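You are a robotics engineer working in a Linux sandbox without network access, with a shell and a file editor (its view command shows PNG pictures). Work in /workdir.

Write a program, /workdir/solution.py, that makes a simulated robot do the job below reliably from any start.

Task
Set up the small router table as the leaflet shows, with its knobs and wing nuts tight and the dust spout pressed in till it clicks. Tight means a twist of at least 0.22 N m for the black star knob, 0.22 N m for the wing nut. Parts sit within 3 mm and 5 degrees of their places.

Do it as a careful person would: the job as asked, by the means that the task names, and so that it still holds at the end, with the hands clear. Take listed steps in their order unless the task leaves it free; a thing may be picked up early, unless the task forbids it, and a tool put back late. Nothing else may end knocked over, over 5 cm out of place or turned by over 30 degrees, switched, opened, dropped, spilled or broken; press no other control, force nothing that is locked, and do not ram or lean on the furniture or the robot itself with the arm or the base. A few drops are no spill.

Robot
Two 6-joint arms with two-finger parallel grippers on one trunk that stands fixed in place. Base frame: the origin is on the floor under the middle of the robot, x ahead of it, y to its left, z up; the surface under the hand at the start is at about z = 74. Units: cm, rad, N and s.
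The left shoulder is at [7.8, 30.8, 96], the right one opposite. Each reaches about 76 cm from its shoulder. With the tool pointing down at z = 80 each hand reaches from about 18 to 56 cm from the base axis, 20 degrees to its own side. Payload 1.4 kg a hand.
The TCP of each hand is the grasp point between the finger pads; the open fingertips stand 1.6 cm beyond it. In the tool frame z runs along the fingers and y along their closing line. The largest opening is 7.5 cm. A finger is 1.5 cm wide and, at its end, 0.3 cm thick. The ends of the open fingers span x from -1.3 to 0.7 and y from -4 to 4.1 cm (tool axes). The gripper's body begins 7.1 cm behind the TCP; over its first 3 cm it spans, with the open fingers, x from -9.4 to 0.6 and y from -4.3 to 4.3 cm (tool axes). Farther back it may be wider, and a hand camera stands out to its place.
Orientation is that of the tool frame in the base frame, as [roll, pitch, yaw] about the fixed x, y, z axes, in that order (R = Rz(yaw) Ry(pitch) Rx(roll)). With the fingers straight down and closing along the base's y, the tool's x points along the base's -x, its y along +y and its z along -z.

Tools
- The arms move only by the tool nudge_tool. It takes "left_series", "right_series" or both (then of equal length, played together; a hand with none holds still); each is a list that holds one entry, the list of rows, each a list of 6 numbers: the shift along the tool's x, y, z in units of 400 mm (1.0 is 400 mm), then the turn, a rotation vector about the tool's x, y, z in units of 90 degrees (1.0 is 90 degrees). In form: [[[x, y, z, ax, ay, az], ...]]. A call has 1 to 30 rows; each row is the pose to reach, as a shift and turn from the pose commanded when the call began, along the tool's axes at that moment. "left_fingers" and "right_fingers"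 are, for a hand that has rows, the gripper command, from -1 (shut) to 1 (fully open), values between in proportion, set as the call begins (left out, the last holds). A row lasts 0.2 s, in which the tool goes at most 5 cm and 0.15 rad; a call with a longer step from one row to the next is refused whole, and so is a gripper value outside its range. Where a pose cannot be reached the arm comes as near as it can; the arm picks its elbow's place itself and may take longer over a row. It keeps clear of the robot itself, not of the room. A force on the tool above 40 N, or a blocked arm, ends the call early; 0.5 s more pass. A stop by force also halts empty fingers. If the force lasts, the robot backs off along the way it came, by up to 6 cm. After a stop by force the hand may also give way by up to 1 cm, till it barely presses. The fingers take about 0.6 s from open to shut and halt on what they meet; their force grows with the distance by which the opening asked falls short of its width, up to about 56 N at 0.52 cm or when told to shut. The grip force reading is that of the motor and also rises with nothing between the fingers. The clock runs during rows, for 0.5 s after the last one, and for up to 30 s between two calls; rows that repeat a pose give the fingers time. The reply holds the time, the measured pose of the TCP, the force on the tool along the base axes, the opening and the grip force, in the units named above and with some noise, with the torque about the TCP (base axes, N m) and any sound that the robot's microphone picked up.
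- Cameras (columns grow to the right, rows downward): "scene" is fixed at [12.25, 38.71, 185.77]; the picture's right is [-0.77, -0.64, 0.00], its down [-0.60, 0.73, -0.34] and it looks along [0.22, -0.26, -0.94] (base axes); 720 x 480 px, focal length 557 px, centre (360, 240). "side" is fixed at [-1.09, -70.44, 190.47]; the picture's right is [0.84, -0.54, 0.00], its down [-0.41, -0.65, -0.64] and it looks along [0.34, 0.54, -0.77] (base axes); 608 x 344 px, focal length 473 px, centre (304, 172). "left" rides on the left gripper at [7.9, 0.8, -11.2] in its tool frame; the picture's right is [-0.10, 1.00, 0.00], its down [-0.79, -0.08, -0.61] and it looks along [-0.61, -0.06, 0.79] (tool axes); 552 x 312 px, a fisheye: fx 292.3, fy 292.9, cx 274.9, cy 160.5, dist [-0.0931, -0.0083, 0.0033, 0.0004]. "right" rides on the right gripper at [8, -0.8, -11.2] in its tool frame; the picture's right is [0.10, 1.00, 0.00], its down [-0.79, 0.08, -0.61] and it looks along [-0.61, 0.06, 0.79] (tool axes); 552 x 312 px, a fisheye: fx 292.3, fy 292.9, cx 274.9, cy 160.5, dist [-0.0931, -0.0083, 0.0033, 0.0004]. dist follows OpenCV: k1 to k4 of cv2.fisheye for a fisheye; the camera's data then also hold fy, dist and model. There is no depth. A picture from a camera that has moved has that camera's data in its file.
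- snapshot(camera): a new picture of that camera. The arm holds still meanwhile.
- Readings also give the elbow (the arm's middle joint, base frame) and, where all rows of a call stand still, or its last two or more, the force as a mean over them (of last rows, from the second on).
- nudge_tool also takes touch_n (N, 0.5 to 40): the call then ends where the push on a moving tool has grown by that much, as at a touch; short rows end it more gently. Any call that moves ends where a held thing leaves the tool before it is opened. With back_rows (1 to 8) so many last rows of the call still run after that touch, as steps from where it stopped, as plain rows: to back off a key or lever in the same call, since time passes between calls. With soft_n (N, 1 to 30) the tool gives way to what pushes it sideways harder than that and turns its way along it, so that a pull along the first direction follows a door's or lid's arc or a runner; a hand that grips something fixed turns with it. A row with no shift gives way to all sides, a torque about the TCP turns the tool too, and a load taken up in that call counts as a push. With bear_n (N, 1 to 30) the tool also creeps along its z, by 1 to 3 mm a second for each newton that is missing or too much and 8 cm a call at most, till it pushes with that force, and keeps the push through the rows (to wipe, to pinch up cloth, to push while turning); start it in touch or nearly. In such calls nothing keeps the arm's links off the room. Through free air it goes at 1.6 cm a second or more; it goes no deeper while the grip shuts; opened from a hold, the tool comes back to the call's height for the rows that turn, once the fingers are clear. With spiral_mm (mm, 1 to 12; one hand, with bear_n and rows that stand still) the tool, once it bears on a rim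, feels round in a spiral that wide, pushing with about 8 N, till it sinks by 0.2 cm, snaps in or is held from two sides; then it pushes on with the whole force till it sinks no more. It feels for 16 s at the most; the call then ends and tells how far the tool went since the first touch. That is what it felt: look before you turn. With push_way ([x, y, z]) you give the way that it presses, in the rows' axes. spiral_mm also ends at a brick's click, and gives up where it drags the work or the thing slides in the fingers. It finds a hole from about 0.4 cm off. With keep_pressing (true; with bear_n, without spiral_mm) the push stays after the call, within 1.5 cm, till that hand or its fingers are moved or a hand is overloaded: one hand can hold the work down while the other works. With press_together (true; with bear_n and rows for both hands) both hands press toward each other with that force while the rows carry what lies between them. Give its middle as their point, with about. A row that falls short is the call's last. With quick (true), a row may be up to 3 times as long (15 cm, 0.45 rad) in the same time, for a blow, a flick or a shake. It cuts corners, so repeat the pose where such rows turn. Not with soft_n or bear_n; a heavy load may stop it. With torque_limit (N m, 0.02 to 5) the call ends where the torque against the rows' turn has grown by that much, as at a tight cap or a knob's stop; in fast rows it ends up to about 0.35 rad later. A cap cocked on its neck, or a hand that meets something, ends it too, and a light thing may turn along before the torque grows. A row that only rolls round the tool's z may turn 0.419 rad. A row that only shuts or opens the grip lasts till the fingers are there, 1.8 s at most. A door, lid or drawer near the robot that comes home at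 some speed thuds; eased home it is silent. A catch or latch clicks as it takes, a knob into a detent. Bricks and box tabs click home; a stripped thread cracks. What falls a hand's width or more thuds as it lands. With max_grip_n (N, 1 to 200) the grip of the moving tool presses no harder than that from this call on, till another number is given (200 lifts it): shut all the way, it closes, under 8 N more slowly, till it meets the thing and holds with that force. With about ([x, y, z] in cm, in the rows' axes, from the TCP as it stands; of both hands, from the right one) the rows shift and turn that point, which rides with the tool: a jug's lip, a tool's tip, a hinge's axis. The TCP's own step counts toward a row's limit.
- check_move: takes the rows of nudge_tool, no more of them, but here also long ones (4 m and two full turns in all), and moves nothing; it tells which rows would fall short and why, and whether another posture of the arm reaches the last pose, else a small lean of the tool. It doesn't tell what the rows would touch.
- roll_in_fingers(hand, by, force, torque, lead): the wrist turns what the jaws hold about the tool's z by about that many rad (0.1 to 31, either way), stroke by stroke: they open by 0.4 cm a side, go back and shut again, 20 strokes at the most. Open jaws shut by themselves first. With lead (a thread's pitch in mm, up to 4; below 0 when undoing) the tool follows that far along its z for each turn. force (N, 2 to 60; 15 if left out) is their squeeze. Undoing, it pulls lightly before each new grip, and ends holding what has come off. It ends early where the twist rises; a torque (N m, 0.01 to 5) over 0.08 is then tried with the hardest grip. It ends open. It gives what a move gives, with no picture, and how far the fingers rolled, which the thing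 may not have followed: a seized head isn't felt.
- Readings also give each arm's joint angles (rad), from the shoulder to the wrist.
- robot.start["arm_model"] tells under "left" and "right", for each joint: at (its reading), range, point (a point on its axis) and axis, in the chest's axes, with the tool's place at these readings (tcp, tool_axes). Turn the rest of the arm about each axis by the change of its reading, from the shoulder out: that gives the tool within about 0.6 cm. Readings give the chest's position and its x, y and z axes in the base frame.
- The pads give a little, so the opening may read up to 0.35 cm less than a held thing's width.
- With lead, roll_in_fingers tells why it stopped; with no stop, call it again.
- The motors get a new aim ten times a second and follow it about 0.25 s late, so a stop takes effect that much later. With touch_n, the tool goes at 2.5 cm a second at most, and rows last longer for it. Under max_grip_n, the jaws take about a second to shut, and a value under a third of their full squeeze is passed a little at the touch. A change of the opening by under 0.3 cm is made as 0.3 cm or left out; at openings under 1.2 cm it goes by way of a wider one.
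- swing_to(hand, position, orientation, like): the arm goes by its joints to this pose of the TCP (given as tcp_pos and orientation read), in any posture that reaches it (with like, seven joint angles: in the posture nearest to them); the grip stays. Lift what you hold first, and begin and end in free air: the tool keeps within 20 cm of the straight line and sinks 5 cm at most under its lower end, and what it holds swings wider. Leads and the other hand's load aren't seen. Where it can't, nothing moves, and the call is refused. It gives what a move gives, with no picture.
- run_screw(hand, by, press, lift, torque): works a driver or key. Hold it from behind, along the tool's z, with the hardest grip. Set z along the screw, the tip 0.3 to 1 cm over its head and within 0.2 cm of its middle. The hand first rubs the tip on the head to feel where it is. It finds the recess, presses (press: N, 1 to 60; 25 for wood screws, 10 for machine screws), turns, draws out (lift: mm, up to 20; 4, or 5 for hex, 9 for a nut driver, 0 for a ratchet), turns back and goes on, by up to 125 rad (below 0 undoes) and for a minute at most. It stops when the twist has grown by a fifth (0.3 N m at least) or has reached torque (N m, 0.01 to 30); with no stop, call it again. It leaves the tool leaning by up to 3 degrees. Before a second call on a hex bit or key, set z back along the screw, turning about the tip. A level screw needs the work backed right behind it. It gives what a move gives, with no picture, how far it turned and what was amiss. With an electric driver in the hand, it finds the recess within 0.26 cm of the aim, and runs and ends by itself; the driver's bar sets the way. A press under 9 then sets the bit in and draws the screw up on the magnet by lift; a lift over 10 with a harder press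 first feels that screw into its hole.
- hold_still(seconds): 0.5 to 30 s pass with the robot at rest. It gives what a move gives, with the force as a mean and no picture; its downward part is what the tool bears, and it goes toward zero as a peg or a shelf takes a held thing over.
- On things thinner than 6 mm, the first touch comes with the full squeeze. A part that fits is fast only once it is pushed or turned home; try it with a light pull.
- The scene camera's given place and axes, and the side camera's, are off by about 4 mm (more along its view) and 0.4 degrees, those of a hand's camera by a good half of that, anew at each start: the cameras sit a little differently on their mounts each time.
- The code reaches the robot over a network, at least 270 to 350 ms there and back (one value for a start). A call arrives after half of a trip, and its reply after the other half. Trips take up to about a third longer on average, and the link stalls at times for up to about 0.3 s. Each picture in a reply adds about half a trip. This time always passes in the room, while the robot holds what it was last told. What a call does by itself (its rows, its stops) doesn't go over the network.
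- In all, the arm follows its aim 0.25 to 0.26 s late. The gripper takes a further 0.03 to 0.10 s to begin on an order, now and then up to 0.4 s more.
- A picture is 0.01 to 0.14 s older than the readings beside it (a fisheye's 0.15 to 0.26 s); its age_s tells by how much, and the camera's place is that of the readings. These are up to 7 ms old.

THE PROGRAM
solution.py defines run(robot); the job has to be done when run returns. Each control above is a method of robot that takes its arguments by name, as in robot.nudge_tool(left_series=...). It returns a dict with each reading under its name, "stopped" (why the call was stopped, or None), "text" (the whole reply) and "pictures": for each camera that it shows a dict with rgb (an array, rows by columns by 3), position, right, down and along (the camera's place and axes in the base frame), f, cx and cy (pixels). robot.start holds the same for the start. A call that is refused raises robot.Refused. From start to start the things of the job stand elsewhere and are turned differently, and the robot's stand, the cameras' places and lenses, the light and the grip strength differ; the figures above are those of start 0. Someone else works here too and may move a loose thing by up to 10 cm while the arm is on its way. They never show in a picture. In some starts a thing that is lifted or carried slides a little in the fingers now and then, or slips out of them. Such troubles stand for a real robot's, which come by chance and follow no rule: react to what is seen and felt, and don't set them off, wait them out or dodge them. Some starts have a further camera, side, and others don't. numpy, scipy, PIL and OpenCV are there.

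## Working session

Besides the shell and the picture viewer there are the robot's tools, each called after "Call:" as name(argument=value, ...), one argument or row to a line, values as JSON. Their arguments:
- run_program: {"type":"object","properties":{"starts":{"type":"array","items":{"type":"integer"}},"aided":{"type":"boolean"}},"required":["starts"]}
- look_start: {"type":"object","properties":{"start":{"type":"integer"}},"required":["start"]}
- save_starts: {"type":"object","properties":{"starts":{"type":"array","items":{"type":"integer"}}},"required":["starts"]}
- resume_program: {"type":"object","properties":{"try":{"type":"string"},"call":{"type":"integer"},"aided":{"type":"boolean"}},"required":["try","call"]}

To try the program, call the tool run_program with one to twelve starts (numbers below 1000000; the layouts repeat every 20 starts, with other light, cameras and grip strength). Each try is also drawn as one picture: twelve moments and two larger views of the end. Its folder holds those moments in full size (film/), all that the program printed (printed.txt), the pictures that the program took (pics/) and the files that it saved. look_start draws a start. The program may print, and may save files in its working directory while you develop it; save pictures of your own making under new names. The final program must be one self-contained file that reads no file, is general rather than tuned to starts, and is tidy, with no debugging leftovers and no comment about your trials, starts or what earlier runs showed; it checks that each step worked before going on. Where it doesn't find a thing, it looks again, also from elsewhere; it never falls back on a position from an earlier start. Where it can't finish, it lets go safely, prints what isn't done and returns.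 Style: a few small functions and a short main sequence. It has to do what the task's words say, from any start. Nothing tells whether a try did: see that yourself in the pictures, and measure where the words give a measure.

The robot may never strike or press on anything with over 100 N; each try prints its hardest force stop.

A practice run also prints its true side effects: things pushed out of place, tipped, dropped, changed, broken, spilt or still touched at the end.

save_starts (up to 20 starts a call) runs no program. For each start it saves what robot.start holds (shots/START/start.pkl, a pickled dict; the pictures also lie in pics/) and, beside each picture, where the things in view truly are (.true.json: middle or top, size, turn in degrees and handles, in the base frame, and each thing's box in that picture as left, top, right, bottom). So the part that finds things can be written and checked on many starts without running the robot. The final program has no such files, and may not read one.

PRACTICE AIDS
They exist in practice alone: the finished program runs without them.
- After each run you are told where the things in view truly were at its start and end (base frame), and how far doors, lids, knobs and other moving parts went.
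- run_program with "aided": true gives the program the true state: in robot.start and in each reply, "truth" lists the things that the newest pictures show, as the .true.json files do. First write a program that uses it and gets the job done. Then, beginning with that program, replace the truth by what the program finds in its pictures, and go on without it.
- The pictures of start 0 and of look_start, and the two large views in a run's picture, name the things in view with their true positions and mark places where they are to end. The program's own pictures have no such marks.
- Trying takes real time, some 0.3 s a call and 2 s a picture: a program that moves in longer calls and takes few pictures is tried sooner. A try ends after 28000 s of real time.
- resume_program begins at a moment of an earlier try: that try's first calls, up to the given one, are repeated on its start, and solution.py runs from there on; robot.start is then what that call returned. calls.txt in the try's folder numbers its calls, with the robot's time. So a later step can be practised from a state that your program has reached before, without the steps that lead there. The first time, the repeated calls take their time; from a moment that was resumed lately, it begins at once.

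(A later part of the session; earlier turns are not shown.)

```bash
cd /workdir && cat src/e_arm.py src/f_kinds.py
```

```text
class Trouble(Exception):
    """Something that keeps a step from being done as planned."""


class Arm:
    """An arm and what is known of its errors: six joint offsets, the foot's shift and tilt, the camera's mount."""
    STIFFNESS = np.array([80, 80, 80, 10, 10, 10]) * 100  # N cm per rad

    def __init__(self, robot, name):
        self.robot, self.name, start = robot, name, robot.start
        self.foot = shift(*np.add(start['chest position'], [*start['arm_model'][name]['point'][0][:2], 0]))
        self.error = np.r_[.005, .01, .005, np.zeros(7), -.012, np.zeros(7)]
        self.known = within(.012, .01, .015, .05, .035, .04, 1.5, .8, .35, .004, .007, .001, *[.25] * 3, *[.004] * 3)
        self.friction, self.held, self.spurned = FRICTION.copy(), None, []
        self.read(start)
        self.mount = inv(self.foot @ links(self.q)[3]) @ View(start['pictures'][name]).T
        self.aim, self.field = self.q, self.view(start, np.eye(4), 7.5)

    def read(self, reply):
        T = pose(reply[self.name + '_tcp_pos'], Rotation.from_euler('xyz', reply[self.name + '_orientation']))
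        self.q, self.width, self.reply = joints(inv(self.foot) @ T), reply[self.name + '_width'], reply
        if self.held and 'snap' in str(reply.get('heard')):
            self.held.clicked = True

    def angles(self):
        return self.q - PLAY * np.tanh((self.aim - self.q) / .004)

    def base(self):
        return moved(self.foot, self.error[6:12])

    def hand(self):
        """Where the hand truly is."""
        return self.base() @ links(self.angles() + self.error[:6])[3]

    def camera(self, error=None):
        error = self.error if error is None else error
        return moved(self.foot, error[6:12]) @ links(self.angles() + error[:6])[3] @ moved(self.mount, error[12:])

    def doubt(self, T):
        """How far off, as a covariance, the camera may see a thing at T."""
        steps = [between(T, self.camera() @ inv(self.camera(self.error + change)) @ T) for change in np.linalg.cholesky(inv(self.known)).T]
        return np.transpose(steps) @ steps

    def solve(self, T):
        return joints(inv(self.base()) @ T) - self.error[:6]

    def distance(self, points):
        return norm(points[..., :2] - self.base()[:2, 3], axis=-1)

    def bearing(self, point):
        return np.arctan2(*(point - self.foot[:3, 3])[1::-1])

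    def dislike(self, q):
        """A cost for postures like those in which something went wrong."""
        return sum(2 * np.exp(-3 * ((q - other) ** 2).sum(-1)) for other in self.spurned)

    def view(self, reply, hand, width):
        """The picture from the hand's camera, with its true pose and with the gripper masked out."""
        view = View(reply['pictures'][self.name])
        view.T, view.free[-70:, 150:-130] = hand @ moved(self.mount, self.error[12:]), False
        view.blank(gripper(width), hand, 3)
        return view

    def look(self):
        return self.view(self.robot.snapshot(camera=self.name), self.hand(), self.width)

    def learn(self, view, seen, trust, T, doubt):
        """Updates the errors from a thing that the view puts at seen, and that is at T within doubt."""
        weight = np.linalg.cholesky(inv(inv(trust) + inv(within(*np.hypot(doubt, [.08] * 3 + [.003] * 3))))).T
        prior, sight = np.linalg.cholesky(self.known).T, inv(view.T) @ seen
        fit = least_squares(lambda error: np.r_[prior @ (error - self.error), weight @ between(T, self.camera(error) @ sight)],
                            self.error, x_scale=np.diag(self.known) ** -.5)
        log('learn', self.name, round(fit.cost, 1), between(T, seen) * [10, 10, 10, 1e3, 1e3, 1e3])  #dev
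        if fit.cost < 12:
            self.error, self.known = fit.x, fit.jac.T @ fit.jac
        view.T = self.camera()
        return view.T @ sight

    def settle(self):
        """Makes the measured pose the commanded one."""
        T, self.aim = self.foot @ links(self.q)[3], self.q
        with suppress(self.robot.Refused):
            self.read(self.robot.swing_to(hand=self.name, position=T[:3, 3].tolist(),
                                          orientation=Rotation.from_matrix(T[:3, :3]).as_euler('xyz').tolist()))

    def send(self, aims, opening):
        """Commands these joint angles, a row each."""
        aims = np.vstack([self.aim, np.clip(aims, LOW, HIGH)])
        hands = links(aims)[3]
        counts = [int(max(norm(d[:3]) / 4.4, norm(d[3:]) / .13, abs(change).max() / .13)) + 1
                  for d, change in zip(map(between, hands, hands[1:]), np.diff(aims, axis=0))]
        aims = np.vstack([np.linspace(a, b, n + 1)[1:] for a, b, n in zip(aims, aims[1:], counts)])
        fingers = {} if opening is None else {self.name + '_fingers': min(opening / 3.75 - 1, 1)}
        for part in np.array_split(aims, (len(aims) + 29) // 30):
            rows = [(between(np.eye(4), T) / np.repeat([40, pi / 2], 3)).tolist() for T in inv(links(self.aim)[3]) @ links(part)[3]]
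            try:
                self.read(self.robot.nudge_tool(**{self.name + '_series': [rows]}, **fingers))
            except self.robot.Refused as refusal:
                raise Trouble(str(refusal))
            self.aim, reply = part[-1], self.reply
            record(self)  #dev
            if reply['stopped'] or any('out of reach' in key for key in reply):
                log('STOP', {k: v for k, v in reply.items() if k != 'text' and isinstance(v, str)}, rd(self))  #dev
                self.settle()
                raise Trouble(f'the {self.name} arm was stopped')

    def jacobian(self, q):
        hands = links(q + np.vstack([np.zeros(6), 1e-5 * np.eye(6)]))[3]
        return np.array([between(hands[0], T) for T in hands[1:]]).T / 1e-5

    def follow(self, path, push=0 * Z, opening=None):
        """Takes the joints along a path, leading them by their friction and by their give under a load.
        Gives the way that each joint went last."""
        last, way, aims = self.angles(), np.zeros(6), []
        force = push + Z * (self.held.kind.weight if self.held else 0)
        for q in path:
            moving = abs(q - last) > .001
            way, last = np.where(moving, np.sign(q - last), way), np.where(moving, q, last)
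            out = links(q)[2][:2, 3] @ [np.cos(q[0]), np.sin(q[0])] - 24
            up, down = self.friction + np.outer([.0005, .0008], np.eye(6)[1]) * out
            aims.append(q + (up - down) / 2 + way * (up + down) / 2 + force @ self.jacobian(q)[:3] / self.STIFFNESS)
        self.send(aims + aims[-1:], opening)
        log('   follow', self.name, len(path), 'miss', between(self.base() @ links(path[-1] + self.error[:6])[3], self.hand()) * [10, 10, 10, 1e3, 1e3, 1e3])  #dev
        return way

    def straight(self, T, speed):
        """The joints' path that takes the hand straight to T, at about so many cm a row."""
        start = self.hand()
        step = between(start, T)
        shares = eased(max(norm(step[:3]), 30 * norm(step[3:]), 25 * abs(self.solve(T) - self.angles()).max()) / speed)
        return self.solve(np.array([moved(start, step * share) for share in shares]))

    def line(self, T, speed=3):
        """Moves the hand through free air, and learns the joints' friction from how far they fall short."""
        path, start = self.straight(T, speed), self.angles()
        way = self.follow(path) * (abs(path[-1] - start) > .005)
        self.friction += .3 * ((path[-1] - self.angles()) * way).clip(-.01, .01) * [way > 0, way < 0]
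        self.friction = self.friction.clip(.5 * FRICTION, 1.5 * FRICTION)

    def arrive(self, T, tolerance):
        """Sees to it that the hand is at T."""
        for _ in range(3):
            if norm(between(T, self.hand())[:3]) < tolerance:
                return
            self.line(T, 2)
        raise Trouble(f'the {self.name} hand does not get where it should')

    def press(self, T, push=0 * Z, speed=.5):
        """Moves the hand where it meets something, adding a push."""
        self.follow(self.straight(T, speed), push)

    def relax(self):
        self.follow([self.angles()])

    def holds(self):
        """Tells whether what the fingers grip stands a light pull."""
        start = self.hand()
        self.press(shift(z=.8) @ start)
        log('pull', self.hand()[2, 3] - start[2, 3], rd(self))  #dev
        if self.hand()[2, 3] - start[2, 3] > .4:
            return False
        self.press(start)
        return True

    def grip(self, opening):
        try:
            self.send([self.aim] * 2, opening)
        except Trouble:  # the arm sprang back as the fingers let go
            self.send([self.aim] * 2, opening)


def eased(rows):
    t = np.linspace(0, 1, int(1.5 * rows) + 3)[1:]
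    return t * t * (3 - 2 * t)


# ---------------------------------------------------------------- the things of the job

class Kind:
    """A kind of thing: its colour, its turns that change nothing, the ways it can lie (the usual ones first), the ways
    to put it down, where to grip it, how far it slides home, and how far the tool may lean for that."""

    def __init__(self, colour, symmetry, rests=((X, 0),), usual=1, downs=(), grips=(), travel=0, lean=.8, weight=0):
        self.colour, self.spins = np.array(colour), turn(Z, np.arange(symmetry) * 2 * pi / symmetry)
        self.rests, self.usual = [turn(*rest) for rest in rests], usual
        self.downs = [turn(*down) for down in downs or rests[:min(usual, 2)]]
        self.grips, self.travel, self.lean, self.weight = grips, travel, lean, weight

    def lying(self, rest, step):
        """The poses in which it lies in this way, turned in steps of this angle."""
        return turn(Z, np.arange(0, 6.28 / (len(self.spins) if abs(rest[2, 2]) > .999 else 1), step)) @ rest


# A colour is log(red / green), log(blue / green) and log(green), less the bench's, then how far each may stray.
# A grip is its middle (x, y, z), the direction in which the fingers close, its width and how poor it is.
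WHITE, BLACK = (.23, .16, .8, .13, .15, .5), (.22, .18, -.6, .12, .15, .65)
KINDS = dict(
    table=Kind(WHITE, 1), leaflet=Kind((.25, .05, .7, .16, .25, .55), 1), rack=Kind((.45, -.1, .05, .18, .22, .4), 2),
    stud=Kind(WHITE, 24, grips=[(0, 0, .6, X, .6, 0)]),
    fence=Kind((.29, -.1, .55, .13, .2, .65), 1, travel=2.7, weight=2.5,
               grips=[(0, -.8, 2.5, X, 6, 0), (0, -4, 4.45, Y, 1.4, .6), *((x, -4, 3.3, Y, 1.4, 1.5) for x in (-5, 5))]),
    washer=Kind((.23, .16, .68, .13, .15, .65), 24, grips=[(0, 0, .4, X, 2.4, 0)], travel=1.5),
    knob=Kind(BLACK, 6, [(X, 0), (X, pi), (X, 1)], grips=[(0, 0, 1.8, X, 3.6, 0)], travel=.7, lean=.3),
    spout=Kind(BLACK, 24, [(Y, 0), (Y, 1.65), (Y, pi)], 2, travel=1.2, lean=.2,
               grips=[(0, 0, 3.2, Y, 3.4, 0), (0, 0, 2.6, Z, 5.2, 1)]),
    riser=Kind((.46, -.15, .45, .16, .22, .45), 2, grips=[(0, 0, .6, Y, 3.6, 0)], travel=3),
    featherboard=Kind((.42, -.9, .5, .25, .6, .6), 1, grips=[(0, 0, .6, Y, 5.6, 0)], travel=1.8),
    nut=Kind((.23, .13, .1, .13, .2, 1.4), 2, [(X, 0), (X, pi / 2), (X, 1.99)], 3, [(X, .2), (X, pi / 2)], travel=.5, lean=.3,
             grips=[(0, 0, 1.6, X, 3.6, 0), (0, 0, .85, Z, 1.7, 1.5)]),
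    guard=Kind((.72, -.55, .05, .3, .75, .7), 1, [(X, .37), (X, 0), (X, -pi / 2), (X, 2.46)], travel=1.2,
               grips=[(x, 1.3, 2.7, Y, 1.4, abs(x) / 9) for x in (-2.2, 0, 2.2)]),
    block=Kind((1, .08, -.3, .45, .22, .7), 2, [(Y, 0), (Y, pi / 2), (Y, .8), (Y, pi), (X, pi / 2)], 3, travel=1.2,
               grips=[(0, 0, 2.5, X, 2.8, 0), (0, 0, 2.5, Y, 4.8, .1)]))

FENCE = shift(0, 5.25, 0)
STEPS = [('fence', FENCE), ('washer', shift(11, 7.15, 1.2)), ('washer', shift(-11, 7.15, 1.2)),
         ('knob', shift(11, 7.15, 2)), ('knob', shift(-11, 7.15, 2)), ('spout', FENCE @ shift(0, -.1, 2.4)),
         ('riser', shift(0, -7.68, 0)), ('featherboard', shift(0, -6.48, 1.2)),
         ('nut', shift(3.5, -7.68, 2.4)), ('nut', shift(-3.5, -7.68, 2.4)),
         ('guard', FENCE @ shift(0, -5.3, 3.6)), ('block', shift(-12.5, -3.2, -1.2))]
THREADS = dict(knob=.125, nut=.09)  # their pitches
STUDS = np.array([(3.5, -7.68, 1.4), (-3.5, -7.68, 1.4), (11, 7.15, 1.3), (-11, 7.15, 1.3)])


class Thing:
    """Something on the bench or, with T in the hand's frame, in a hand. The score tells how clearly it was seen."""
    fast = clicked = False  # on its way home, it no longer comes off; it has clicked home
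    turned = 0  # how far it has been screwed on

    def __init__(self, name, T, score=1):
        self.name, self.T, self.score, self.body, self.kind = name, T, score, SHAPES[name], KINDS.get(name)

    def middle(self):
        return self.body.middle(self.T)

    def on_top(self):
        return self.middle()[2] > TOP - 1

    def without(self, unwanted):
        """The thing without those of its solids whose corners are unwanted."""
        rest = Thing(self.name, self.T)
        rest.body = Body(1)
        for corners in self.body.corners:
            if not unwanted(corners):
                rest.body.solid(corners)
        return rest

    def gaps(self, points, radii=0):
        return gaps_to([self], points, radii)


def gaps_to(things, points, radii=0, most=4):
    """How far these balls are from the nearest of the things, up to so much."""
    def near(chosen, corners):
        for column, low, high in zip(columns[::-1], corners.min(0)[::-1], corners.max(0)[::-1]):
            chosen = chosen[abs(column[chosen] - (low + high) / 2) - radii[chosen] < (high - low) / 2 + most]
        return chosen

    columns, radii = points.reshape(-1, 3).T.copy(), np.broadcast_to(radii, points.shape[:-1]).ravel()
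    gaps, every = np.full(len(radii), most, float), np.arange(len(radii))
    for thing in things:
        about = near(every, at(thing.T, np.vstack(thing.body.corners)))
        for planes, corners in zip(thing.body.solids, thing.body.corners) if len(about) else ():
            chosen, planes = near(about, at(thing.T, corners)), planes @ inv(thing.T)
            gaps[chosen] = np.minimum(gaps[chosen], (planes[:, :3] @ columns[:, chosen] + planes[:, 3:]).max(0) - radii[chosen])
    return gaps.reshape(points.shape[:-1])


class Shop:
    """The arms, the steps still to do and all that is known to be about."""

    def __init__(self, robot):
        self.robot, self.arms, self.steps = robot, [Arm(robot, 'left'), Arm(robot, 'right')], list(STEPS)
        self.things, self.table, self.bench, self.cameras = [Thing('trunk', np.eye(4))], None, None, {}

    def others(self, *these):
        return [thing for thing in self.things if thing not in these]

    def named(self, *names):
        return [thing for thing in self.things if thing.name in names]

    def loose(self):
        return self.named(*dict(STEPS))

    def lacking(self):
        wanted = Counter(['rack'] + [name for name, _ in self.steps])
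        return list((wanted - Counter(thing.name for thing in self.things)).elements())

    def nearest(self, point):
        return min(self.arms, key=lambda arm: arm.distance(point))

    def cover(self, thing):
        """What may hide the thing in a picture."""
        held = [(arm.held.body, arm.hand() @ arm.held.T) for arm in self.arms if arm.held and arm.held is not thing]
        return held + [(other.body, other.T) for other in self.others(thing) if other.kind]
```

```bash
cd /workdir && cat src/h_plan.py src/c_cam.py; cat dev_head.py main.py build.py
```

```text
# ---------------------------------------------------------------- planning

LEAD = 1.8  # how much wider than a grip the fingers open
PLUMB = unit(np.array([-4.4, 0, -24]))  # the way from the TCP to the wrist, in the hand's frame
SIGHT = np.geomspace([1, 1e-3, -1], [8, 1e-3, -14], 10)  # the camera's line of sight


def clearances(arm, q, balls, things, most=4):
    """For each posture, the least gap from the arm and its balls to the things, and that to the bench."""
    _, elbow, wrist, hand = (arm.base() @ T for T in links(q + arm.error[:6]))
    points = np.concatenate([at(hand, balls[:, :3]), at(wrist, [[0, 0, 0]]), at(elbow, [[0, 0, 11], [0, 0, 18]])], -2)
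    radii = np.r_[balls[:, 3], 4, 4, 4]
    return gaps_to(things, points, radii, most).min(-1), (points[..., 2] - radii).min(-1) - BENCH


def strain(q):
    """How awkward postures are: near the joints' ends or near full stretch."""
    room = np.minimum(q - LOW, HIGH - q)
    return np.where(room.min(-1) < .025, np.inf, (60 * (.12 - room).clip(0) ** 2).sum(-1) + 20 * (.85 - q[..., 2]).clip(0) ** 2)


def grasps(part):
    """The hand's poses in the part's frame, with their widths and costs."""
    found = []
    for *middle, way, width, cost in part.kind.grips:
        pitches = np.arange(-35, 35)[:70 // len(part.kind.spins) + 1 if way is Z else None] * .09
        for flip in (0, pi)[:1 + (len(part.kind.spins) == 1 or way is Z)]:
            G = shift(*middle) @ turn(np.cross(Y, way), pi / 2) @ turn(Z, flip) @ DOWN @ turn(Y, pitches) @ shift(.1, 0, -.9)
            balls = gripper_balls(width + .6)
            gaps = Thing(part.name, np.eye(4)).gaps(at(G, balls[:, :3]), balls[:, 3])
            found += [(g, width, cost) for g in G[gaps.min(1) > 0]]
    return [np.array(column) for column in zip(*found)]


def hands_at(part, T, G):
    """The hand's poses for grasps G of the part at T, raised till the fingertips clear what it rests on."""
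    hands = T @ G
    return shift(z=(part.body.floor(T) + .05 - at(hands, TIPS)[..., 2].min(-1)).clip(0)) @ hands


def grasp_costs(arm, part, poses, things, choice, rise=0):
    """The costs of taking the part and those of putting it down, each by pose, by spin of the part and by grasp.
    With rise, the part must come down so far."""
    G, widths, poor = choice
    poses = poses[:, None] @ part.kind.spins
    up = np.einsum('psi,gij->psgj', poses[..., 2, :3], G[:, :3, :3])
    costs, lean = np.full(up.shape[:3], np.inf), np.arccos((up @ PLUMB).clip(-1, 1))
    p, s, g = np.nonzero((lean < (part.kind.lean if rise else 1.1)) & (abs(up[..., 1]) < .55))
    hands = hands_at(part, poses[p, s], G[g])
    q = arm.solve(hands)
    cost = strain(q) + poor[g] + lean[p, s, g] ** 2 * (12 if rise else 1) + 3 * up[p, s, g, 1] ** 2
    cost += strain(arm.solve(shift(z=rise) @ hands @ shift(z=-4))) + strain(arm.solve(shift(z=rise + 2) @ hands @ shift(z=-1)))
    cost += .3 * (q[:, 5] + .2).clip(0) * (rise and part.name in THREADS) + arm.dislike(q)
    cost += 3 * (gaps_to(things, at(hands, SIGHT), 0, .3).min(1) < .3)
    for width in set(widths):
        chosen = np.isfinite(cost) & (widths[g] == width)
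        if chosen.any():
            balls = gripper_balls(min(width + LEAD * .7, 7.5))
            gap, bench = clearances(arm, q[chosen], np.vstack([balls, balls[32:] - [0, 0, 4, 0]]), things, 1)
            cost[chosen] += np.where((gap < 0) | (bench < -.2), np.inf, 2 * (1 - gap).clip(0) ** 2 + 5 * (-bench).clip(0))
    costs[p, s, g] = cost
    return np.array([costs + 15 * (.55 - up @ unit(SIGHT[-1])).clip(0) ** 2, costs])  # a flat view tells little


def stages(shop, part, things):
    """Free poses where the part may be put down: in reach of the left arm, of both arms, and of the right one."""
    lying = np.vstack([part.kind.lying(down, pi / 8) for down in part.kind.downs])
    spots = plane(shop.bench.min(0), shop.bench.max(0), BENCH + 1, 2.5).reshape(-1, 3)
    spots = spots[(gaps_to(things, spots) > 2.5) & (inside(shop.bench, spots) > 3.5) & (spots[:, 0] < 62)]
    poses = part.body.resting(shift(*np.moveaxis(spots[:, None] - part.body.middle(lying), -1, 0)) @ lying)
    points = at(poses, part.body.edges[::len(part.body.edges) // 30, :3])
    room = np.minimum(gaps_to(things, points), inside(shop.bench, points) - 1).min(2)
    left, right = ((abs(arm.distance(spots) - 40) - 6).clip(0) for arm in shop.arms)
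    chosen = [shop.table.T @ shift(x) @ turn(Z, [0, pi] * (part.name == 'fence')) for x in (-4, 4)]  # between the studs
    for far in (left, np.maximum(left, right)) * 6 + (right,) * 2:
        best = (room.max(1) - .04 * far ** 2 - 99 * (room.max(1) < 1.5)).argmax()
        chosen.append(poses[best][room[best] > 1.5])
        room[norm(spots - spots[best], axis=1) < 4] = 0
    return np.vstack(chosen)


def first_leg(shop, part, goal, keep_off=(), ignored=()):
    """The cheapest way to the goal, by the bench if need be; without a goal, to any free spot. Gives the first arm,
    its grasp, the width, where the part goes and whether that is the goal; or None."""
    things, choice = shop.others(part, *ignored), grasps(part)
    poses = np.array([part.T, *stages(shop, part, things + list(keep_off))])
    costs = np.array([grasp_costs(arm, part, poses, things, choice) for arm in shop.arms])
    left = np.zeros(len(poses))
    if goal is not None:
        final = grasp_costs(shop.arms[0], part, goal[None], things, choice, part.kind.travel)
        costs, poses = np.concatenate([costs, [final, final + np.inf]], 2), np.vstack([poses, [goal]])
        left = np.r_[left + np.inf, 0]
    takes, puts = costs.min(3).swapaxes(0, 1)
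    for _ in range(4):
        onward = puts + left[:, None] + 1.5
        left = np.minimum(left, (takes + onward[:, 1:].min(1, initial=np.inf, keepdims=True)).min((0, 2)))
    total = takes[:, :1] + onward[:, 1:]
    if np.isinf(total.min(initial=np.inf)):
        log('plan', part.name, 'NONE', part.middle(), 'take', takes[:, 0].min(1), 'goal', puts[0, -1].min(), len(poses))  #dev
        return None
    a, stage, g = np.unravel_index(total.argmin(), total.shape)
    take, put = part.kind.spins[costs[a, [0, 1], [0, stage + 1], :, g].argmin(1)]
    log('plan', part.name, part.middle()[:2], len(poses), 'cost', total.min().round(1), shop.arms[a].name, 'first', takes[a, 0, g].round(1), 'to', 'goal' if goal is not None and stage == len(poses) - 2 else poses[stage + 1][:2, 3], puts[a, stage + 1, g].round(1), 'lean', *(np.degrees(np.arccos(max(-1, min(1, -(T @ choice[0][g])[2, 2])))).round() for T in (part.T @ take, poses[stage + 1] @ put)))  #dev
    return shop.arms[a], take @ choice[0][g], choice[1][g], poses[stage + 1] @ put @ inv(take), goal is not None and stage == len(poses) - 2


def curve(knots, t):
    return np.c_[(1 - t) ** 3, 3 * t * (1 - t) ** 2, 3 * t * t * (1 - t), t ** 3] @ knots


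def route(shop, arm, end):
    """Joint angles along a short way to the end that keeps the hand, and what it holds, clear of the things."""
    start, rng, balls = arm.angles(), np.random.default_rng(0), gripper_balls(arm.width)
    if arm.held:
        outline = at(arm.held.T, arm.held.body.edges[::9, :3])
        balls = np.vstack([balls, np.c_[outline, np.full(len(outline), .1)]])
    knots = np.tile([start, start, end, end], (70, 1, 1))
    knots[:, 1:3] += np.array([[1], [-1]]) * (end - start) * rng.uniform(0, .4, (70, 2, 1)) ** 1.5
    knots[1:, 1:3, 1:4] += rng.uniform(0, 1, (69, 2, 1)) * (rng.normal([.1, 1.2, 1.1], .25, (69, 2, 3)) - knots[1:, 1:3, 1:4])
    for spread in (.15, .1, .1, .05, .05):
        knots[:, 1:3] = knots[:, 1:3].clip(LOW + .05, HIGH - .05)
        paths = curve(knots, np.r_[0, eased(11)])
        gaps = np.minimum(*clearances(arm, paths, balls, shop.things))
        lengths = norm(np.diff(paths, axis=1) * [45, 45, 35, 25, 25, 25], axis=2).sum(1)
        costs = lengths + 10 * ((3.5 - gaps).clip(0) ** 2).sum(1) + 300 * (.8 - gaps).clip(0).sum(1)
        if arm.held:
            costs += 5 * (3 - inside(shop.bench, (arm.foot @ links(paths)[3])[..., :3, 3])).clip(0).sum(1)
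        best = costs.argmin()
        chosen, gaps, length = knots[best].copy(), gaps[best], lengths[best]
        if gaps[3:-3].min() > 2.5 and not arm.held:
            break
        knots[:] = chosen
        knots[1:, 1:3] += rng.normal(0, spread, (69, 2, 6))
    log('route', arm.name, (arm.foot @ links(end)[3])[:3, 3], 'len', length.round(), 'gap', gaps[[0, -1]], gaps[1:-1].min().round(1))  #dev
    if gaps.min() < min(0, gaps[0]) - .2 or np.minimum(end - LOW, HIGH - end).min() < -.03:
        raise Trouble(f'there is no free way for the {arm.name} arm')
    return curve(chosen, eased(length / 4.5))


def park(shop, arm):
    q = np.array([np.sign(arm.foot[1, 3]) * 1.4, .1, 1.55, 1.4, 0, 0])
    if abs(arm.angles() - q).max() > .2:
        arm.follow(route(shop, arm, q))


def travel(shop, arm, T, opening=None):
    """Takes the hand to T, with the other arm out of the way."""
    park(shop, shop.arms[arm is shop.arms[0]])
    arm.width = min(opening or arm.width, 7.5)
    arm.follow(route(shop, arm, arm.solve(T)), opening=opening)


def viewpoint(shop, arm, points, distance, posture=None):
    """A pose of the hand from which its camera sees the points from about so far: steeply, or with this roll and lean."""
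    rolls, leans, sides, far, down = combinations(np.arange(-4, 5) * .42, np.arange(-1, 6) * .19, (-.4, 0, .4), np.arange(7) * 3 + distance, (.33, .5))
    middle = points.mean(0)
    hands = shift(*middle) @ turn(Z, arm.bearing(middle) + sides) @ turn(Y, -leans) @ DOWN @ turn(Z, rolls)
    hands = hands @ shift(far * np.sin(down) - 8, 0, 11.2 - far * np.cos(down))
    q, eyes = arm.solve(hands), (hands @ arm.mount)[:, :3, 3]
    cost = strain(q) + arm.dislike(q) + far / 12 + sides ** 2 + 4 * (1 - arm.field.shows(at(inv(hands), points)).mean(1))
    cost += (rolls - posture[0]) ** 2 + 3 * (leans - posture[1]) ** 2 if posture else .1 * rolls ** 2 - 5 * unit(eyes - middle)[:, 2]
    cost += (3 - np.minimum(*clearances(arm, q, gripper_balls(7.5), shop.things))).clip(0) ** 2 * 3
    for thing in shop.named('table', 'leaflet', 'fence'):
        if thing.gaps(middle) > .3:
            cost += 5 * thing.body.hides(at(inv(thing.T), middle), at(inv(thing.T), eyes), -.5)
    return hands[cost.argmin()]


# ---------------------------------------------------------------- pictures

class View:
    """A picture, its lens and the camera's pose T (right, down, along)."""

    def __init__(self, picture):
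        axes = np.array([picture['right'], picture['down'], picture['along']]).T
        self.T = pose(picture['position'], Rotation.from_matrix(axes))
        self.f = np.array([picture['f'], picture.get('fy', picture['f'])])
        self.c, self.k = np.array([picture['cx'], picture['cy']]), list(picture.get('dist', []))
        self.rgb = cv2.GaussianBlur(picture['rgb'].astype('f4'), (0, 0), .7)
        v, u = np.indices(self.rgb.shape[:2])
        self.free = (np.hypot(u - self.c[0], v - self.c[1]) < .92 * self.f[0]) | (not self.k)

    def bend(self, a):
        return a * np.polyval([*self.k[::-1], 1], a * a)

    def pixel(self, points):
        v = (points - self.T[:3, 3]) @ self.T[:3, :3]
        r = norm(v[..., :2], axis=-1, keepdims=True) + 1e-9
        a = np.arctan2(r, v[..., 2:]).clip(0, 1.5)
        return v[..., :2] / r * (self.bend(a) if self.k else np.tan(a)) * self.f + self.c

    def shows(self, points):
        return sample(self.free.astype('u1'), self.pixel(points), cv2.INTER_NEAREST) > 0

    def blank(self, body, T, margin=1):
        """Leaves a body's picture out of the view."""
        mask = np.zeros(self.free.shape, 'u1')
        for corners in body.corners:
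            outline = at(T, np.linspace(corners[:, None], corners, 5).reshape(-1, 3))
            outline = outline[(outline - self.T[:3, 3]) @ self.T[:3, 2] > 1]
            if len(outline):
                cv2.fillConvexPoly(mask, cv2.convexHull(self.pixel(outline).astype('i4')), 1)
        self.free = self.free & (cv2.dilate(mask, np.ones((2 * margin + 1,) * 2)) == 0)

    @cached_property
    def distances(self):
        """For each of eight directions, how far each pixel is from an edge across that direction."""
        roots = cv2.GaussianBlur(np.sqrt(self.rgb + 8), (0, 0), .7) * 100
        right, down = (cv2.Sobel(roots, -1, *way).astype('i2') for way in ((1, 0), (0, 1)))
        edges, strongest = cv2.Canny(right, down, 50, 90, L2gradient=True) > 0, np.hypot(right, down).argmax(2)[..., None]
        angle = np.arctan2(*(np.take_along_axis(slope, strongest, 2)[..., 0] for slope in (down, right)))
        edges = edges & self.free & (abs(np.sin(angle - np.arange(8)[:, None, None] * pi / 8)) < .35)
        return np.array([cv2.distanceTransform(1 - layer.astype('u1'), cv2.DIST_L2, 3) for layer in edges])

    def edges(self, body, T, others):
        """The body's edges that can be seen here, past the other (body, pose) pairs."""
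        eye, E = at(inv(T), self.T[:3, 3]), body.edges
        sight = unit(eye - E[:, :3])
        low, high = np.sort([(E[:, 6:9] * sight).sum(1), (E[:, 9:12] * sight).sum(1)], 0)
        E = E[np.where(E[:, 12], (low < 0) & (high > 0), (high > .12) & ((low < 0) | (low > .12)))]
        E = E[self.shows(at(T, E[:, :3])) & ~body.hides(eye, E[:, :3], .04 + body.bevel)]
        for other, U in others:
            E = E[~other.hides(at(inv(U), self.T[:3, 3]), at(inv(U) @ T, E[:, :3]), -.12)]
        return E

    def across(self, E, T):
        """The edges' places, their pixels and the directions across them in the picture."""
        points = at(T, E[:, :3])
        uv = self.pixel(points)
        along = self.pixel(points + .01 * E[:, 3:6] @ T[:3, :3].T) - uv
        return points, uv, unit(along[:, ::-1] * [1, -1])


def sample(image, uv, how=cv2.INTER_LINEAR):
    flat = uv.reshape(-1, 2).astype('f4')
    padded = np.resize(flat, (len(flat) // 999 + 1, 999, 2))
    out = cv2.remap(image, padded, None, how).reshape(-1, *image.shape[2:])
    return out[:len(flat)].reshape(uv.shape[:-1] + image.shape[2:])


def edge_offsets(view, uv, across, reach):
    """How many pixels across each predicted edge the nearest real one lies, and how clear that is."""
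    t = np.arange(-round(5 * reach) - 3, round(5 * reach) + 4) / 2
    line = sample(view.rgb, uv[:, None] + t[:, None] * across[:, None])
    slope = norm(line[:, 2:] - line[:, :-2], axis=2)
    a, b, c, t = slope[:, :-2], slope[:, 1:-1], slope[:, 2:], t[2:-2]
    peak = np.arange(len(uv)), (np.sqrt(b) * (b >= a) * (b > c) * np.exp(-.5 * (t / reach) ** 2)).argmax(1)
    a, b, c = a[peak], b[peak], c[peak]
    fraction = ((a - c) / np.minimum(a - 2 * b + c, -1e-6)).clip(-1, 1) / 4
    faint = np.minimum(5 + .08 * line.mean((1, 2)), 12)
    return t[peak[1]] + fraction, (b / faint - .35).clip(0, 1) * (b >= a) * (b > c)


def refine(view, body, T, trust, others=(), prior=None, reaches=(4, 3, 2, 1.5, 1, 1)):
    """Fits the body's edges to the picture; they may seem swollen by a blur. Gives the pose, the share of edges met
    and the fit's information."""
    prior, known = T if prior is None else prior, block_diag(trust, 1 / .03 ** 2)
    for reach in reaches:
        E = view.edges(body, T, others)
        if len(E) < 8:
            return T, 0, trust
        points, uv, across = view.across(E, T)
        offset, clear = edge_offsets(view, uv, across, reach)
        A = np.stack([((view.pixel(points + .01 * e) - uv) * across).sum(1) / .01 for e in (X, Y, Z)], 1)
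        outward = (points - body.middle(T)) / body.size() * 2
        A, step = np.c_[A, np.cross(points - T[:3, 3], A), (A * outward).sum(1)], np.zeros(7)
        for _ in range(4):
            weighted = A.T * clear / (1 + (2 * (offset - A @ step) / reach) ** 2) ** 2 * min(1, 60 / len(E))
            step = np.linalg.solve(weighted @ A + known, weighted @ offset - known @ np.r_[between(prior, T), 0])
        T = moved(T, step[:6])
    return T, (clear * (abs(offset - A @ step) < .8)).mean(), inv(inv(weighted @ A + known)[:6, :6])


def within(*spread):
    """The information of a pose that is known to within these shifts and turns."""
    return np.diag(1 / np.square(spread))


def guesses(view, body, T, trust, others):
    """Poses near T at which the body's edges lie close to edges in the picture, each the best of a random search."""
    rng, E = np.random.default_rng(0), view.edges(body, T, others)
    E, spread = E[::len(E) // 150 + 1], np.linalg.cholesky(inv(trust))
    points, uv, across = view.across(E, T)
    ways = np.round(np.arctan2(*across.T[::-1]) * 8 / pi).astype(int) % 8
    while True:
        best = np.zeros((1, 6))
        for scale, kept in zip((1, .5, .3, .18, .1, .06), (30, 20, 10, 5, 3, 1)):
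            draws = np.vstack([best, rng.choice(best, 600) + scale * rng.normal(size=(600, 6))])
            steps = draws @ spread.T
            pixels = view.pixel(at(shift(*(T[:3, 3] + steps[:, :3]).T) @ turn(steps[:, 3:]), points - T[:3, 3]))
            reach = 1 + scale * np.median(norm(pixels - uv, axis=2)) / norm(draws, axis=1).mean()
            u, v = np.moveaxis(pixels.round().clip(0, np.array(view.free.shape[::-1]) - 1).astype(int), 2, 0)
            scores = (1 / (1 + (view.distances[ways, v, u] / reach) ** 2)).mean(1) - .003 * (draws ** 2).sum(1)
            best = draws[scores.argsort()[-kept:]]
        yield moved(T, spread @ best[0])


def locate(view, body, T, trust, loosely, others=(), prior=None):
    """Fits the body's edges from T on; where few are met, it is sought farther off, with looser trust."""
    fits, search = [refine(view, body, T, trust, others, prior)], guesses(view, body, T, loosely, others)
    while len(fits) < 5 and 0 < fits[0][1] and fits[-1][1] < .8:
        fits.append(refine(view, body, next(search), loosely, others, T, (3, 2, 1.5, 1, 1)))
    return max(fits, key=lambda fit: fit[1] + .1 * (fit is fits[0]))
import pickle,traceback,base64,zlib,time
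np.set_printoptions(precision=2,suppress=True,linewidth=200)
class Halt(BaseException): pass
class DEV: limit=4600; real=4600; troubles=6; t0=time.time(); out=open('log.txt','w'); calls=0; pics=0; t=0; truth={}; rec=[]; shots=[]; states={}; view=None
def log(*a):
    print(f'[{DEV.calls} {DEV.t:.0f}]',*a,file=DEV.out,flush=True)
    DEV.troubles-={'TROUBLE':1,'sweep':.04}.get(a[0],0)
    if a[0] in('TROUBLE','sweep') and DEV.troubles<=0: raise Halt('troubles')
def record(a):
    r=a.reply; DEV.rec.append(dict(call=DEV.calls,h=a.name,q=a.q,aim=a.aim,f=r[a.name+'_wrist_force'],m=r[a.name+'_moment'],w=a.width,t=r['time_s']))
    extra={k:v for k,v in r.items() if k not in('text','truth','pictures','time_s','stops so far') and not k.startswith(('left_','right_','chest')) and 'allow a turn' not in k and v}
    if extra: log('EXTRA',extra)
HEIGHT=dict(fence=4.8,riser=1.2,featherboard=1.2,washer=.8,knob=2.6,block=3.6,spout=5.2,guard=3.6,nut=2.2)
def things(tr):
    T={}
    for t in (tr['things'] if isinstance(tr,dict) else tr): T.setdefault(t['name'].split()[-1],[]).append(t)
    return T
def true_pose(kind,t):
    if kind=='table': return shift(*t['centre'][:2],TOP)@turn(Z,np.radians(t['yaw']))
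    if kind=='leaflet': return shift(*t['centre'][:2],BENCH)@turn(Z,np.radians(t['yaw']))
    return shift(*t['centre'])@turn(Z,np.radians(t['yaw']))@turn(X if kind in('guard','nut') else Y,np.radians(t['tilt']))@shift(z=-HEIGHT[kind]/2)
def off(name,T):
    if name not in DEV.truth or name not in HEIGHT: return None
    c=at(T,[0,0,HEIGHT[name]/2]); t=min(DEV.truth[name],key=lambda t:norm(c-t['centre']))
    return f"{(c-t['centre'])*10} tilt {np.degrees(np.arccos(T[2,2].clip(-1,1))):.1f}/{t['tilt']} yaw {np.degrees(np.arctan2(T[1,0],T[0,0])):.1f}/{t['yaw']}"
def shot(tag,view,thing,T):
    DEV.shots.append(dict(tag=tag,call=DEV.calls,name=thing.name,T=T,cam=view.T,free=np.packbits(view.free),truth=DEV.truth,body=thing.body.__dict__ if thing.name=='table' else None))
class Proxy:
    Refused=Exception
    def __init__(s,r): s.r=r; s.start=r.start; s.Refused=r.Refused; DEV.truth=things(r.start.get('truth',[]))
    def __getattr__(s,k):
        def f(**kw):
            if DEV.t>DEV.limit or time.time()-DEV.t0>DEV.real: raise Halt('time')
            DEV.calls+=1; r=getattr(s.r,k)(**kw); DEV.t=r.get('time_s',DEV.t)
            if k=='snapshot': DEV.truth=things(r.get('truth',[]))
            return r
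        return f
def freeze(shop,extra=None):
    ar=[{k:v for k,v in a.__dict__.items() if k not in('robot','reply','held','field')}|dict(fld={k:v for k,v in a.field.__dict__.items() if k!='rgb'}) for a in shop.arms]
    th=lambda t:None if t is None else {k:(v.__dict__ if k=='body' else v) for k,v in t.__dict__.items() if k!='kind' and (k!='body' or t.name=='table')}
    DEV.states[DEV.calls]=pickle.dumps(dict(arms=ar,held=[th(a.held) for a in shop.arms],things=[th(t) for t in shop.things],rest={k:v for k,v in shop.__dict__.items() if k not in('robot','arms','things','table')},extra=extra)); log('STATE',extra if isinstance(extra,(int,str)) else extra and extra[0])
def thaw(robot,blob):
    S=pickle.loads(blob); shop=Shop.__new__(Shop); shop.robot=robot; shop.__dict__.update(S['rest'])
    def th(d):
        if d is None: return None
        t=Thing(d['name'],d['T']); t.__dict__.update({k:v for k,v in d.items() if k!='body'})
        if 'body' in d: t.body=Body(1); t.body.__dict__.update(d['body'])
        return t
    shop.things=[th(d) for d in S['things']]; shop.table=[t for t in shop.things if t.name=='table'][0]; shop.arms=[]
    for d,h in zip(S['arms'],S['held']):
        a=Arm.__new__(Arm); a.__dict__.update(d); a.robot=robot; a.held=th(h); a.field=View.__new__(View); a.field.__dict__.update(d['fld']); shop.arms.append(a)
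    return shop,S['extra']
def run(robot):
    t0=time.time()
    try: work(Proxy(robot))
    except Halt as e: log('HALT',e)
    except Exception: log(traceback.format_exc())
    finally: log('END real',round(time.time()-t0),'cpu',round(time.process_time())); pickle.dump(dict(rec=DEV.rec,shots=DEV.shots,states=DEV.states),open('log.pkl','wb'))
def rd(a): return f"F {a.reply[a.name+'_wrist_force']} M {a.reply[a.name+'_moment']} w {a.width} lag {((a.aim-a.q)*1e3).round()}"
def tru(shop,name,place,look=False):
    """true offset of the part from its place, table frame, mm"""
    if not DEV.truth: return ''
    if look: shop.robot.snapshot(camera='left')
    if 'table' not in DEV.truth or name not in DEV.truth: return 'unseen'
    T=true_pose('table',DEV.truth['table'][0]); T=min(T@turn(Z,[0,pi]),key=lambda T:norm(between(T,shop.table.T)[3:]))
    c=at(T@place,[0,0,HEIGHT[name]/2]); t=min(DEV.truth[name],key=lambda t:norm(c-t['centre']))
    return f"TRUE {(t['centre']-c)*10} tilt {t['tilt']} yaw {(t['yaw']-np.degrees(np.arctan2((T@place)[1,0],(T@place)[0,0]))+180)%360-180:.1f}"
def resume(robot):
    shop,extra=thaw(robot,BLOB)
    for a in shop.arms: a.reply=robot.start
    return shop,extra
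def work(robot):
    if BLOB is None: return final_run(robot)
    shop,extra=resume(robot)
    try:
        while shop.steps:
            freeze(shop, len(STEPS) - len(shop.steps))
            persist(shop, fit)
            shop.steps.pop(0)
    except Trouble as trouble: log('GAVE UP',trouble)
    for arm in shop.arms: park(shop,arm)
"""build.py main.py [run_dir call]  -> dev solution.py"""
import sys,glob,pickle,base64,zlib,json
src=''.join(open(f).read() for f in sorted(glob.glob('src/*.py')))
out=src.replace('def run(robot)','def final_run(robot)')+'\n'+open('dev_head.py').read()
blob=None;call=0
if len(sys.argv)>2:
    call=int(sys.argv[3]); blob=base64.b64encode(zlib.compress(pickle.load(open(f'runs/{sys.argv[2]}/log.pkl','rb'))['states'][call]))
out+=f'\nBLOB={blob!r}\nBLOB=BLOB and zlib.decompress(base64.b64decode(BLOB)); DEV.calls={call}\n'
out+=open(sys.argv[1]).read()
open('solution.py','w').write(out); compile(out,'solution.py','exec')
```

```bash
cd /workdir && sed -n '/^def shapes\|^SHAPES\|def nut/,$p' src/b_body.py | head -90; cat t48.py; ls runs | grep ^031; python3 t48.py 031 nut 2>&1 | cut -c1-220 | head -90
```

```text
def nut_shape():
    wing = np.array([[.6, .2], [1.25, .53], [1.8, 1.4], [1.8, 1.9], [1.33, 2.17], [.6, 1]])
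    body = Body(.2).prism(ring(.62, n=12), 0, .95)
    return body.prism(wing, -.08, .08, turn(X, pi / 2)).prism(wing, -.08, .08, turn(Z, pi) @ turn(X, pi / 2))


def guard_shape():
    shield = np.vstack([[[3.5, .6], [-3.5, .6]], ring(1.3, -2.2, -.7, 16)[8:13], np.roll(ring(1.3, 2.2, -.7, 16), -1, 0)[11:]])
    body = Body(.3, .02).prism(oblong(-3.5, 3.5, .6, 2), 1.2, 3.6).prism(shield, 1.25, 1.5)
    return body.prism(ring(.24, -2.5, 1.3, 12), 0, 1.2).prism(ring(.24, 2.5, 1.3, 12), 0, 1.2)


def block_shape():
    body = Body(.3, .03).prism(oblong(-1.4, 1.4, -2.4, 2.4), 1.2, 3.6)
    return body.prism(ring(.32, 0, -1.4, 12), 0, 1.2).prism(ring(.32, 0, 1.4, 12), 0, 1.2)


def spout_shape():
    body = Body(.3).prism(ring(1.45), 0, 1.2).prism(ring(2), 1.2, 1.6).prism(ring(1.7), 1.6, 5.2)
    return body.mark(ring(1.5), 5.2).mark(ring(1.25), 0, turn(X, pi))


def leaflet_shape():
    body = Body(1).mark(oblong(-21, 21, 0, 30.6), 0, shift(0, -9.6, 9) @ turn(X, pi / 3))
    for *ends, foot in ((-22.3, 22.3, 7.5), (-22.3, -21, 0), (21, 22.3, 0)):
        body.solid([(x, y, z) for x in ends for y, z in ((-9.6, foot), (10, foot), (5.7, 35.5), (-9.6, 9))])
    return body


SHAPES = dict(
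    leaflet=leaflet_shape(),
    trunk=Body(9).prism(oblong(-20, 17.5, -45, 45), 78, 87).prism(ring(8, 6, 30, 8), 87, 99).prism(ring(8, 6, -30, 8), 87, 99),
    stud=Body(.5).prism(ring(.3), 0, 1.3), stores=Body(9).prism(oblong(10, 90, 0, 30), 0, 14),
    rack=Body(.5).prism(oblong(-8.4, 8.4, -3.4, 3.4), 0, 1.2),
    table=table_shape(), fence=fence_shape(), knob=knob_shape(), nut=nut_shape(), guard=guard_shape(), block=block_shape(),
    riser=board_shape(oblong(-5.5, 5.5, -1.8, 1.8), 0),
    featherboard=board_shape([[-5.5, -2.8], [5.5, -2.8], [5.5, .4], [4.2, 2.8], [-5.2, 2.8], [-4, .4], [-5.5, .4]], -1.2),
    washer=Body(.3, .025).prism(ring(1.2, n=28), 0, .8).mark(ring(.44, n=12), .8),
    spout=spout_shape())
import re,sys,glob
for f in sorted(glob.glob('runs/0'+sys.argv[1]+'_*/log.txt')):
    seq=[];name=None
    for l in open(f):
        m=re.match(r'\[(\d+) \d+\] peck (\w+)',l)
        if m: name=m[2]
        m=re.match(r'\[(\d+) \d+\] screw \S+ (\S+) \[(.*?)\].*M \[.*, (\S+)\] w (\S+) lag \[(.*)\]',l)
        if m: seq.append((m[2],float(m[4]),float(m[5]),float(m[3].split()[5]),m[1]))
        elif seq and ('DONE' in l or 'TROUBLE' in l):
            if name==sys.argv[2]: print(f[5:-8],seq[-1][4],'h',seq[-1][0],'M',*[s[1] for s in seq[-6:]],'w',*[s[2] for s in seq[-3:]],'lag',*[round(s[3]) for s in seq[-3:]],'' if 'DONE' in l else 'TROUBLE')
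            seq=[]
031_start21
031_start22
031_start24
031_start25
031_start28
031_start29
031_start32
031_start34
031_start35
031_start36
031_start38
031_start39
```

```bash
cd /workdir; cat e4.py order.py; cat lg.sh
```

```text
CENTRES={0:(46.2,12.2),1:(40.1,22.8),2:(35.3,16.8),3:(48.6,16.2),4:(51.5,16.6),5:(46.9,14.6),6:(50.3,14.7),7:(49.9,24.1),8:(46.4,17.2),9:(45.7,23.7),10:(49.6,27.5),11:(44.8,32.2),12:(42.3,28.5),13:(55,26.7),14:(48.9,28.2),15:(44.7,17.5),16:(45.5,22.3),17:(54.5,14.5),18:(39,23.4),19:(49.7,26)}
def work(robot):
    c=DEV.truth['table'][0]['centre'][:2]; st=min(CENTRES,key=lambda k:norm(np.subtract(CENTRES[k],c)))
    old=list(STEPS); new=[]
    for n in ORDER[st].split():
        k=[s[0] for s in old].index(n); new.append(old.pop(k))
    STEPS[:]=new+old; shop=Shop(robot)
    try:
        persist(shop,get_ready)
        for _ in new:
            freeze(shop, len(STEPS) - len(shop.steps)); persist(shop, fit); shop.steps.pop(0)
    except Trouble as trouble: log('GAVE UP',trouble)
    for arm in shop.arms: park(shop,arm)
    robot.snapshot(camera='scene')
ORDER={3:'fence spout guard',18:'fence spout guard',0:'riser featherboard nut',7:'block riser featherboard nut',4:'fence guard block',1:'riser featherboard nut block',8:'riser featherboard block',10:'fence spout'}
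DEV.limit=1000
CENTRES={0:(46.2,12.2),1:(40.1,22.8),2:(35.3,16.8),3:(48.6,16.2),4:(51.5,16.6),5:(46.9,14.6),6:(50.3,14.7),7:(49.9,24.1),8:(46.4,17.2),9:(45.7,23.7),10:(49.6,27.5),11:(44.8,32.2),12:(42.3,28.5),13:(55,26.7),14:(48.9,28.2),15:(44.7,17.5),16:(45.5,22.3),17:(54.5,14.5),18:(39,23.4),19:(49.7,26)}
def work(robot):
    c=DEV.truth['table'][0]['centre'][:2]; st=min(CENTRES,key=lambda k:norm(np.subtract(CENTRES[k],c)))
    old=list(STEPS); new=[]
    for n in ORDER[st].split():
        k=[s[0] for s in old].index(n); new.append(old.pop(k))
    STEPS[:]=new+old; shop=Shop(robot)
    try:
        persist(shop,get_ready)
        for _ in new:
            freeze(shop, len(STEPS) - len(shop.steps)); persist(shop, fit); shop.steps.pop(0)
    except Trouble as trouble: log('GAVE UP',trouble)
    for arm in shop.arms: park(shop,arm)
    robot.snapshot(camera='scene')
#!/bin/bash
# lg.sh run from to [width] [exclude]
awk -F'[][ ]' -v a=$2 -v b=$3 '$2>=a && $2<=b' runs/$1/log.txt | grep -v "${5:-EXTRA\|route\|learn}" | cut -c1-${4:-190}
```

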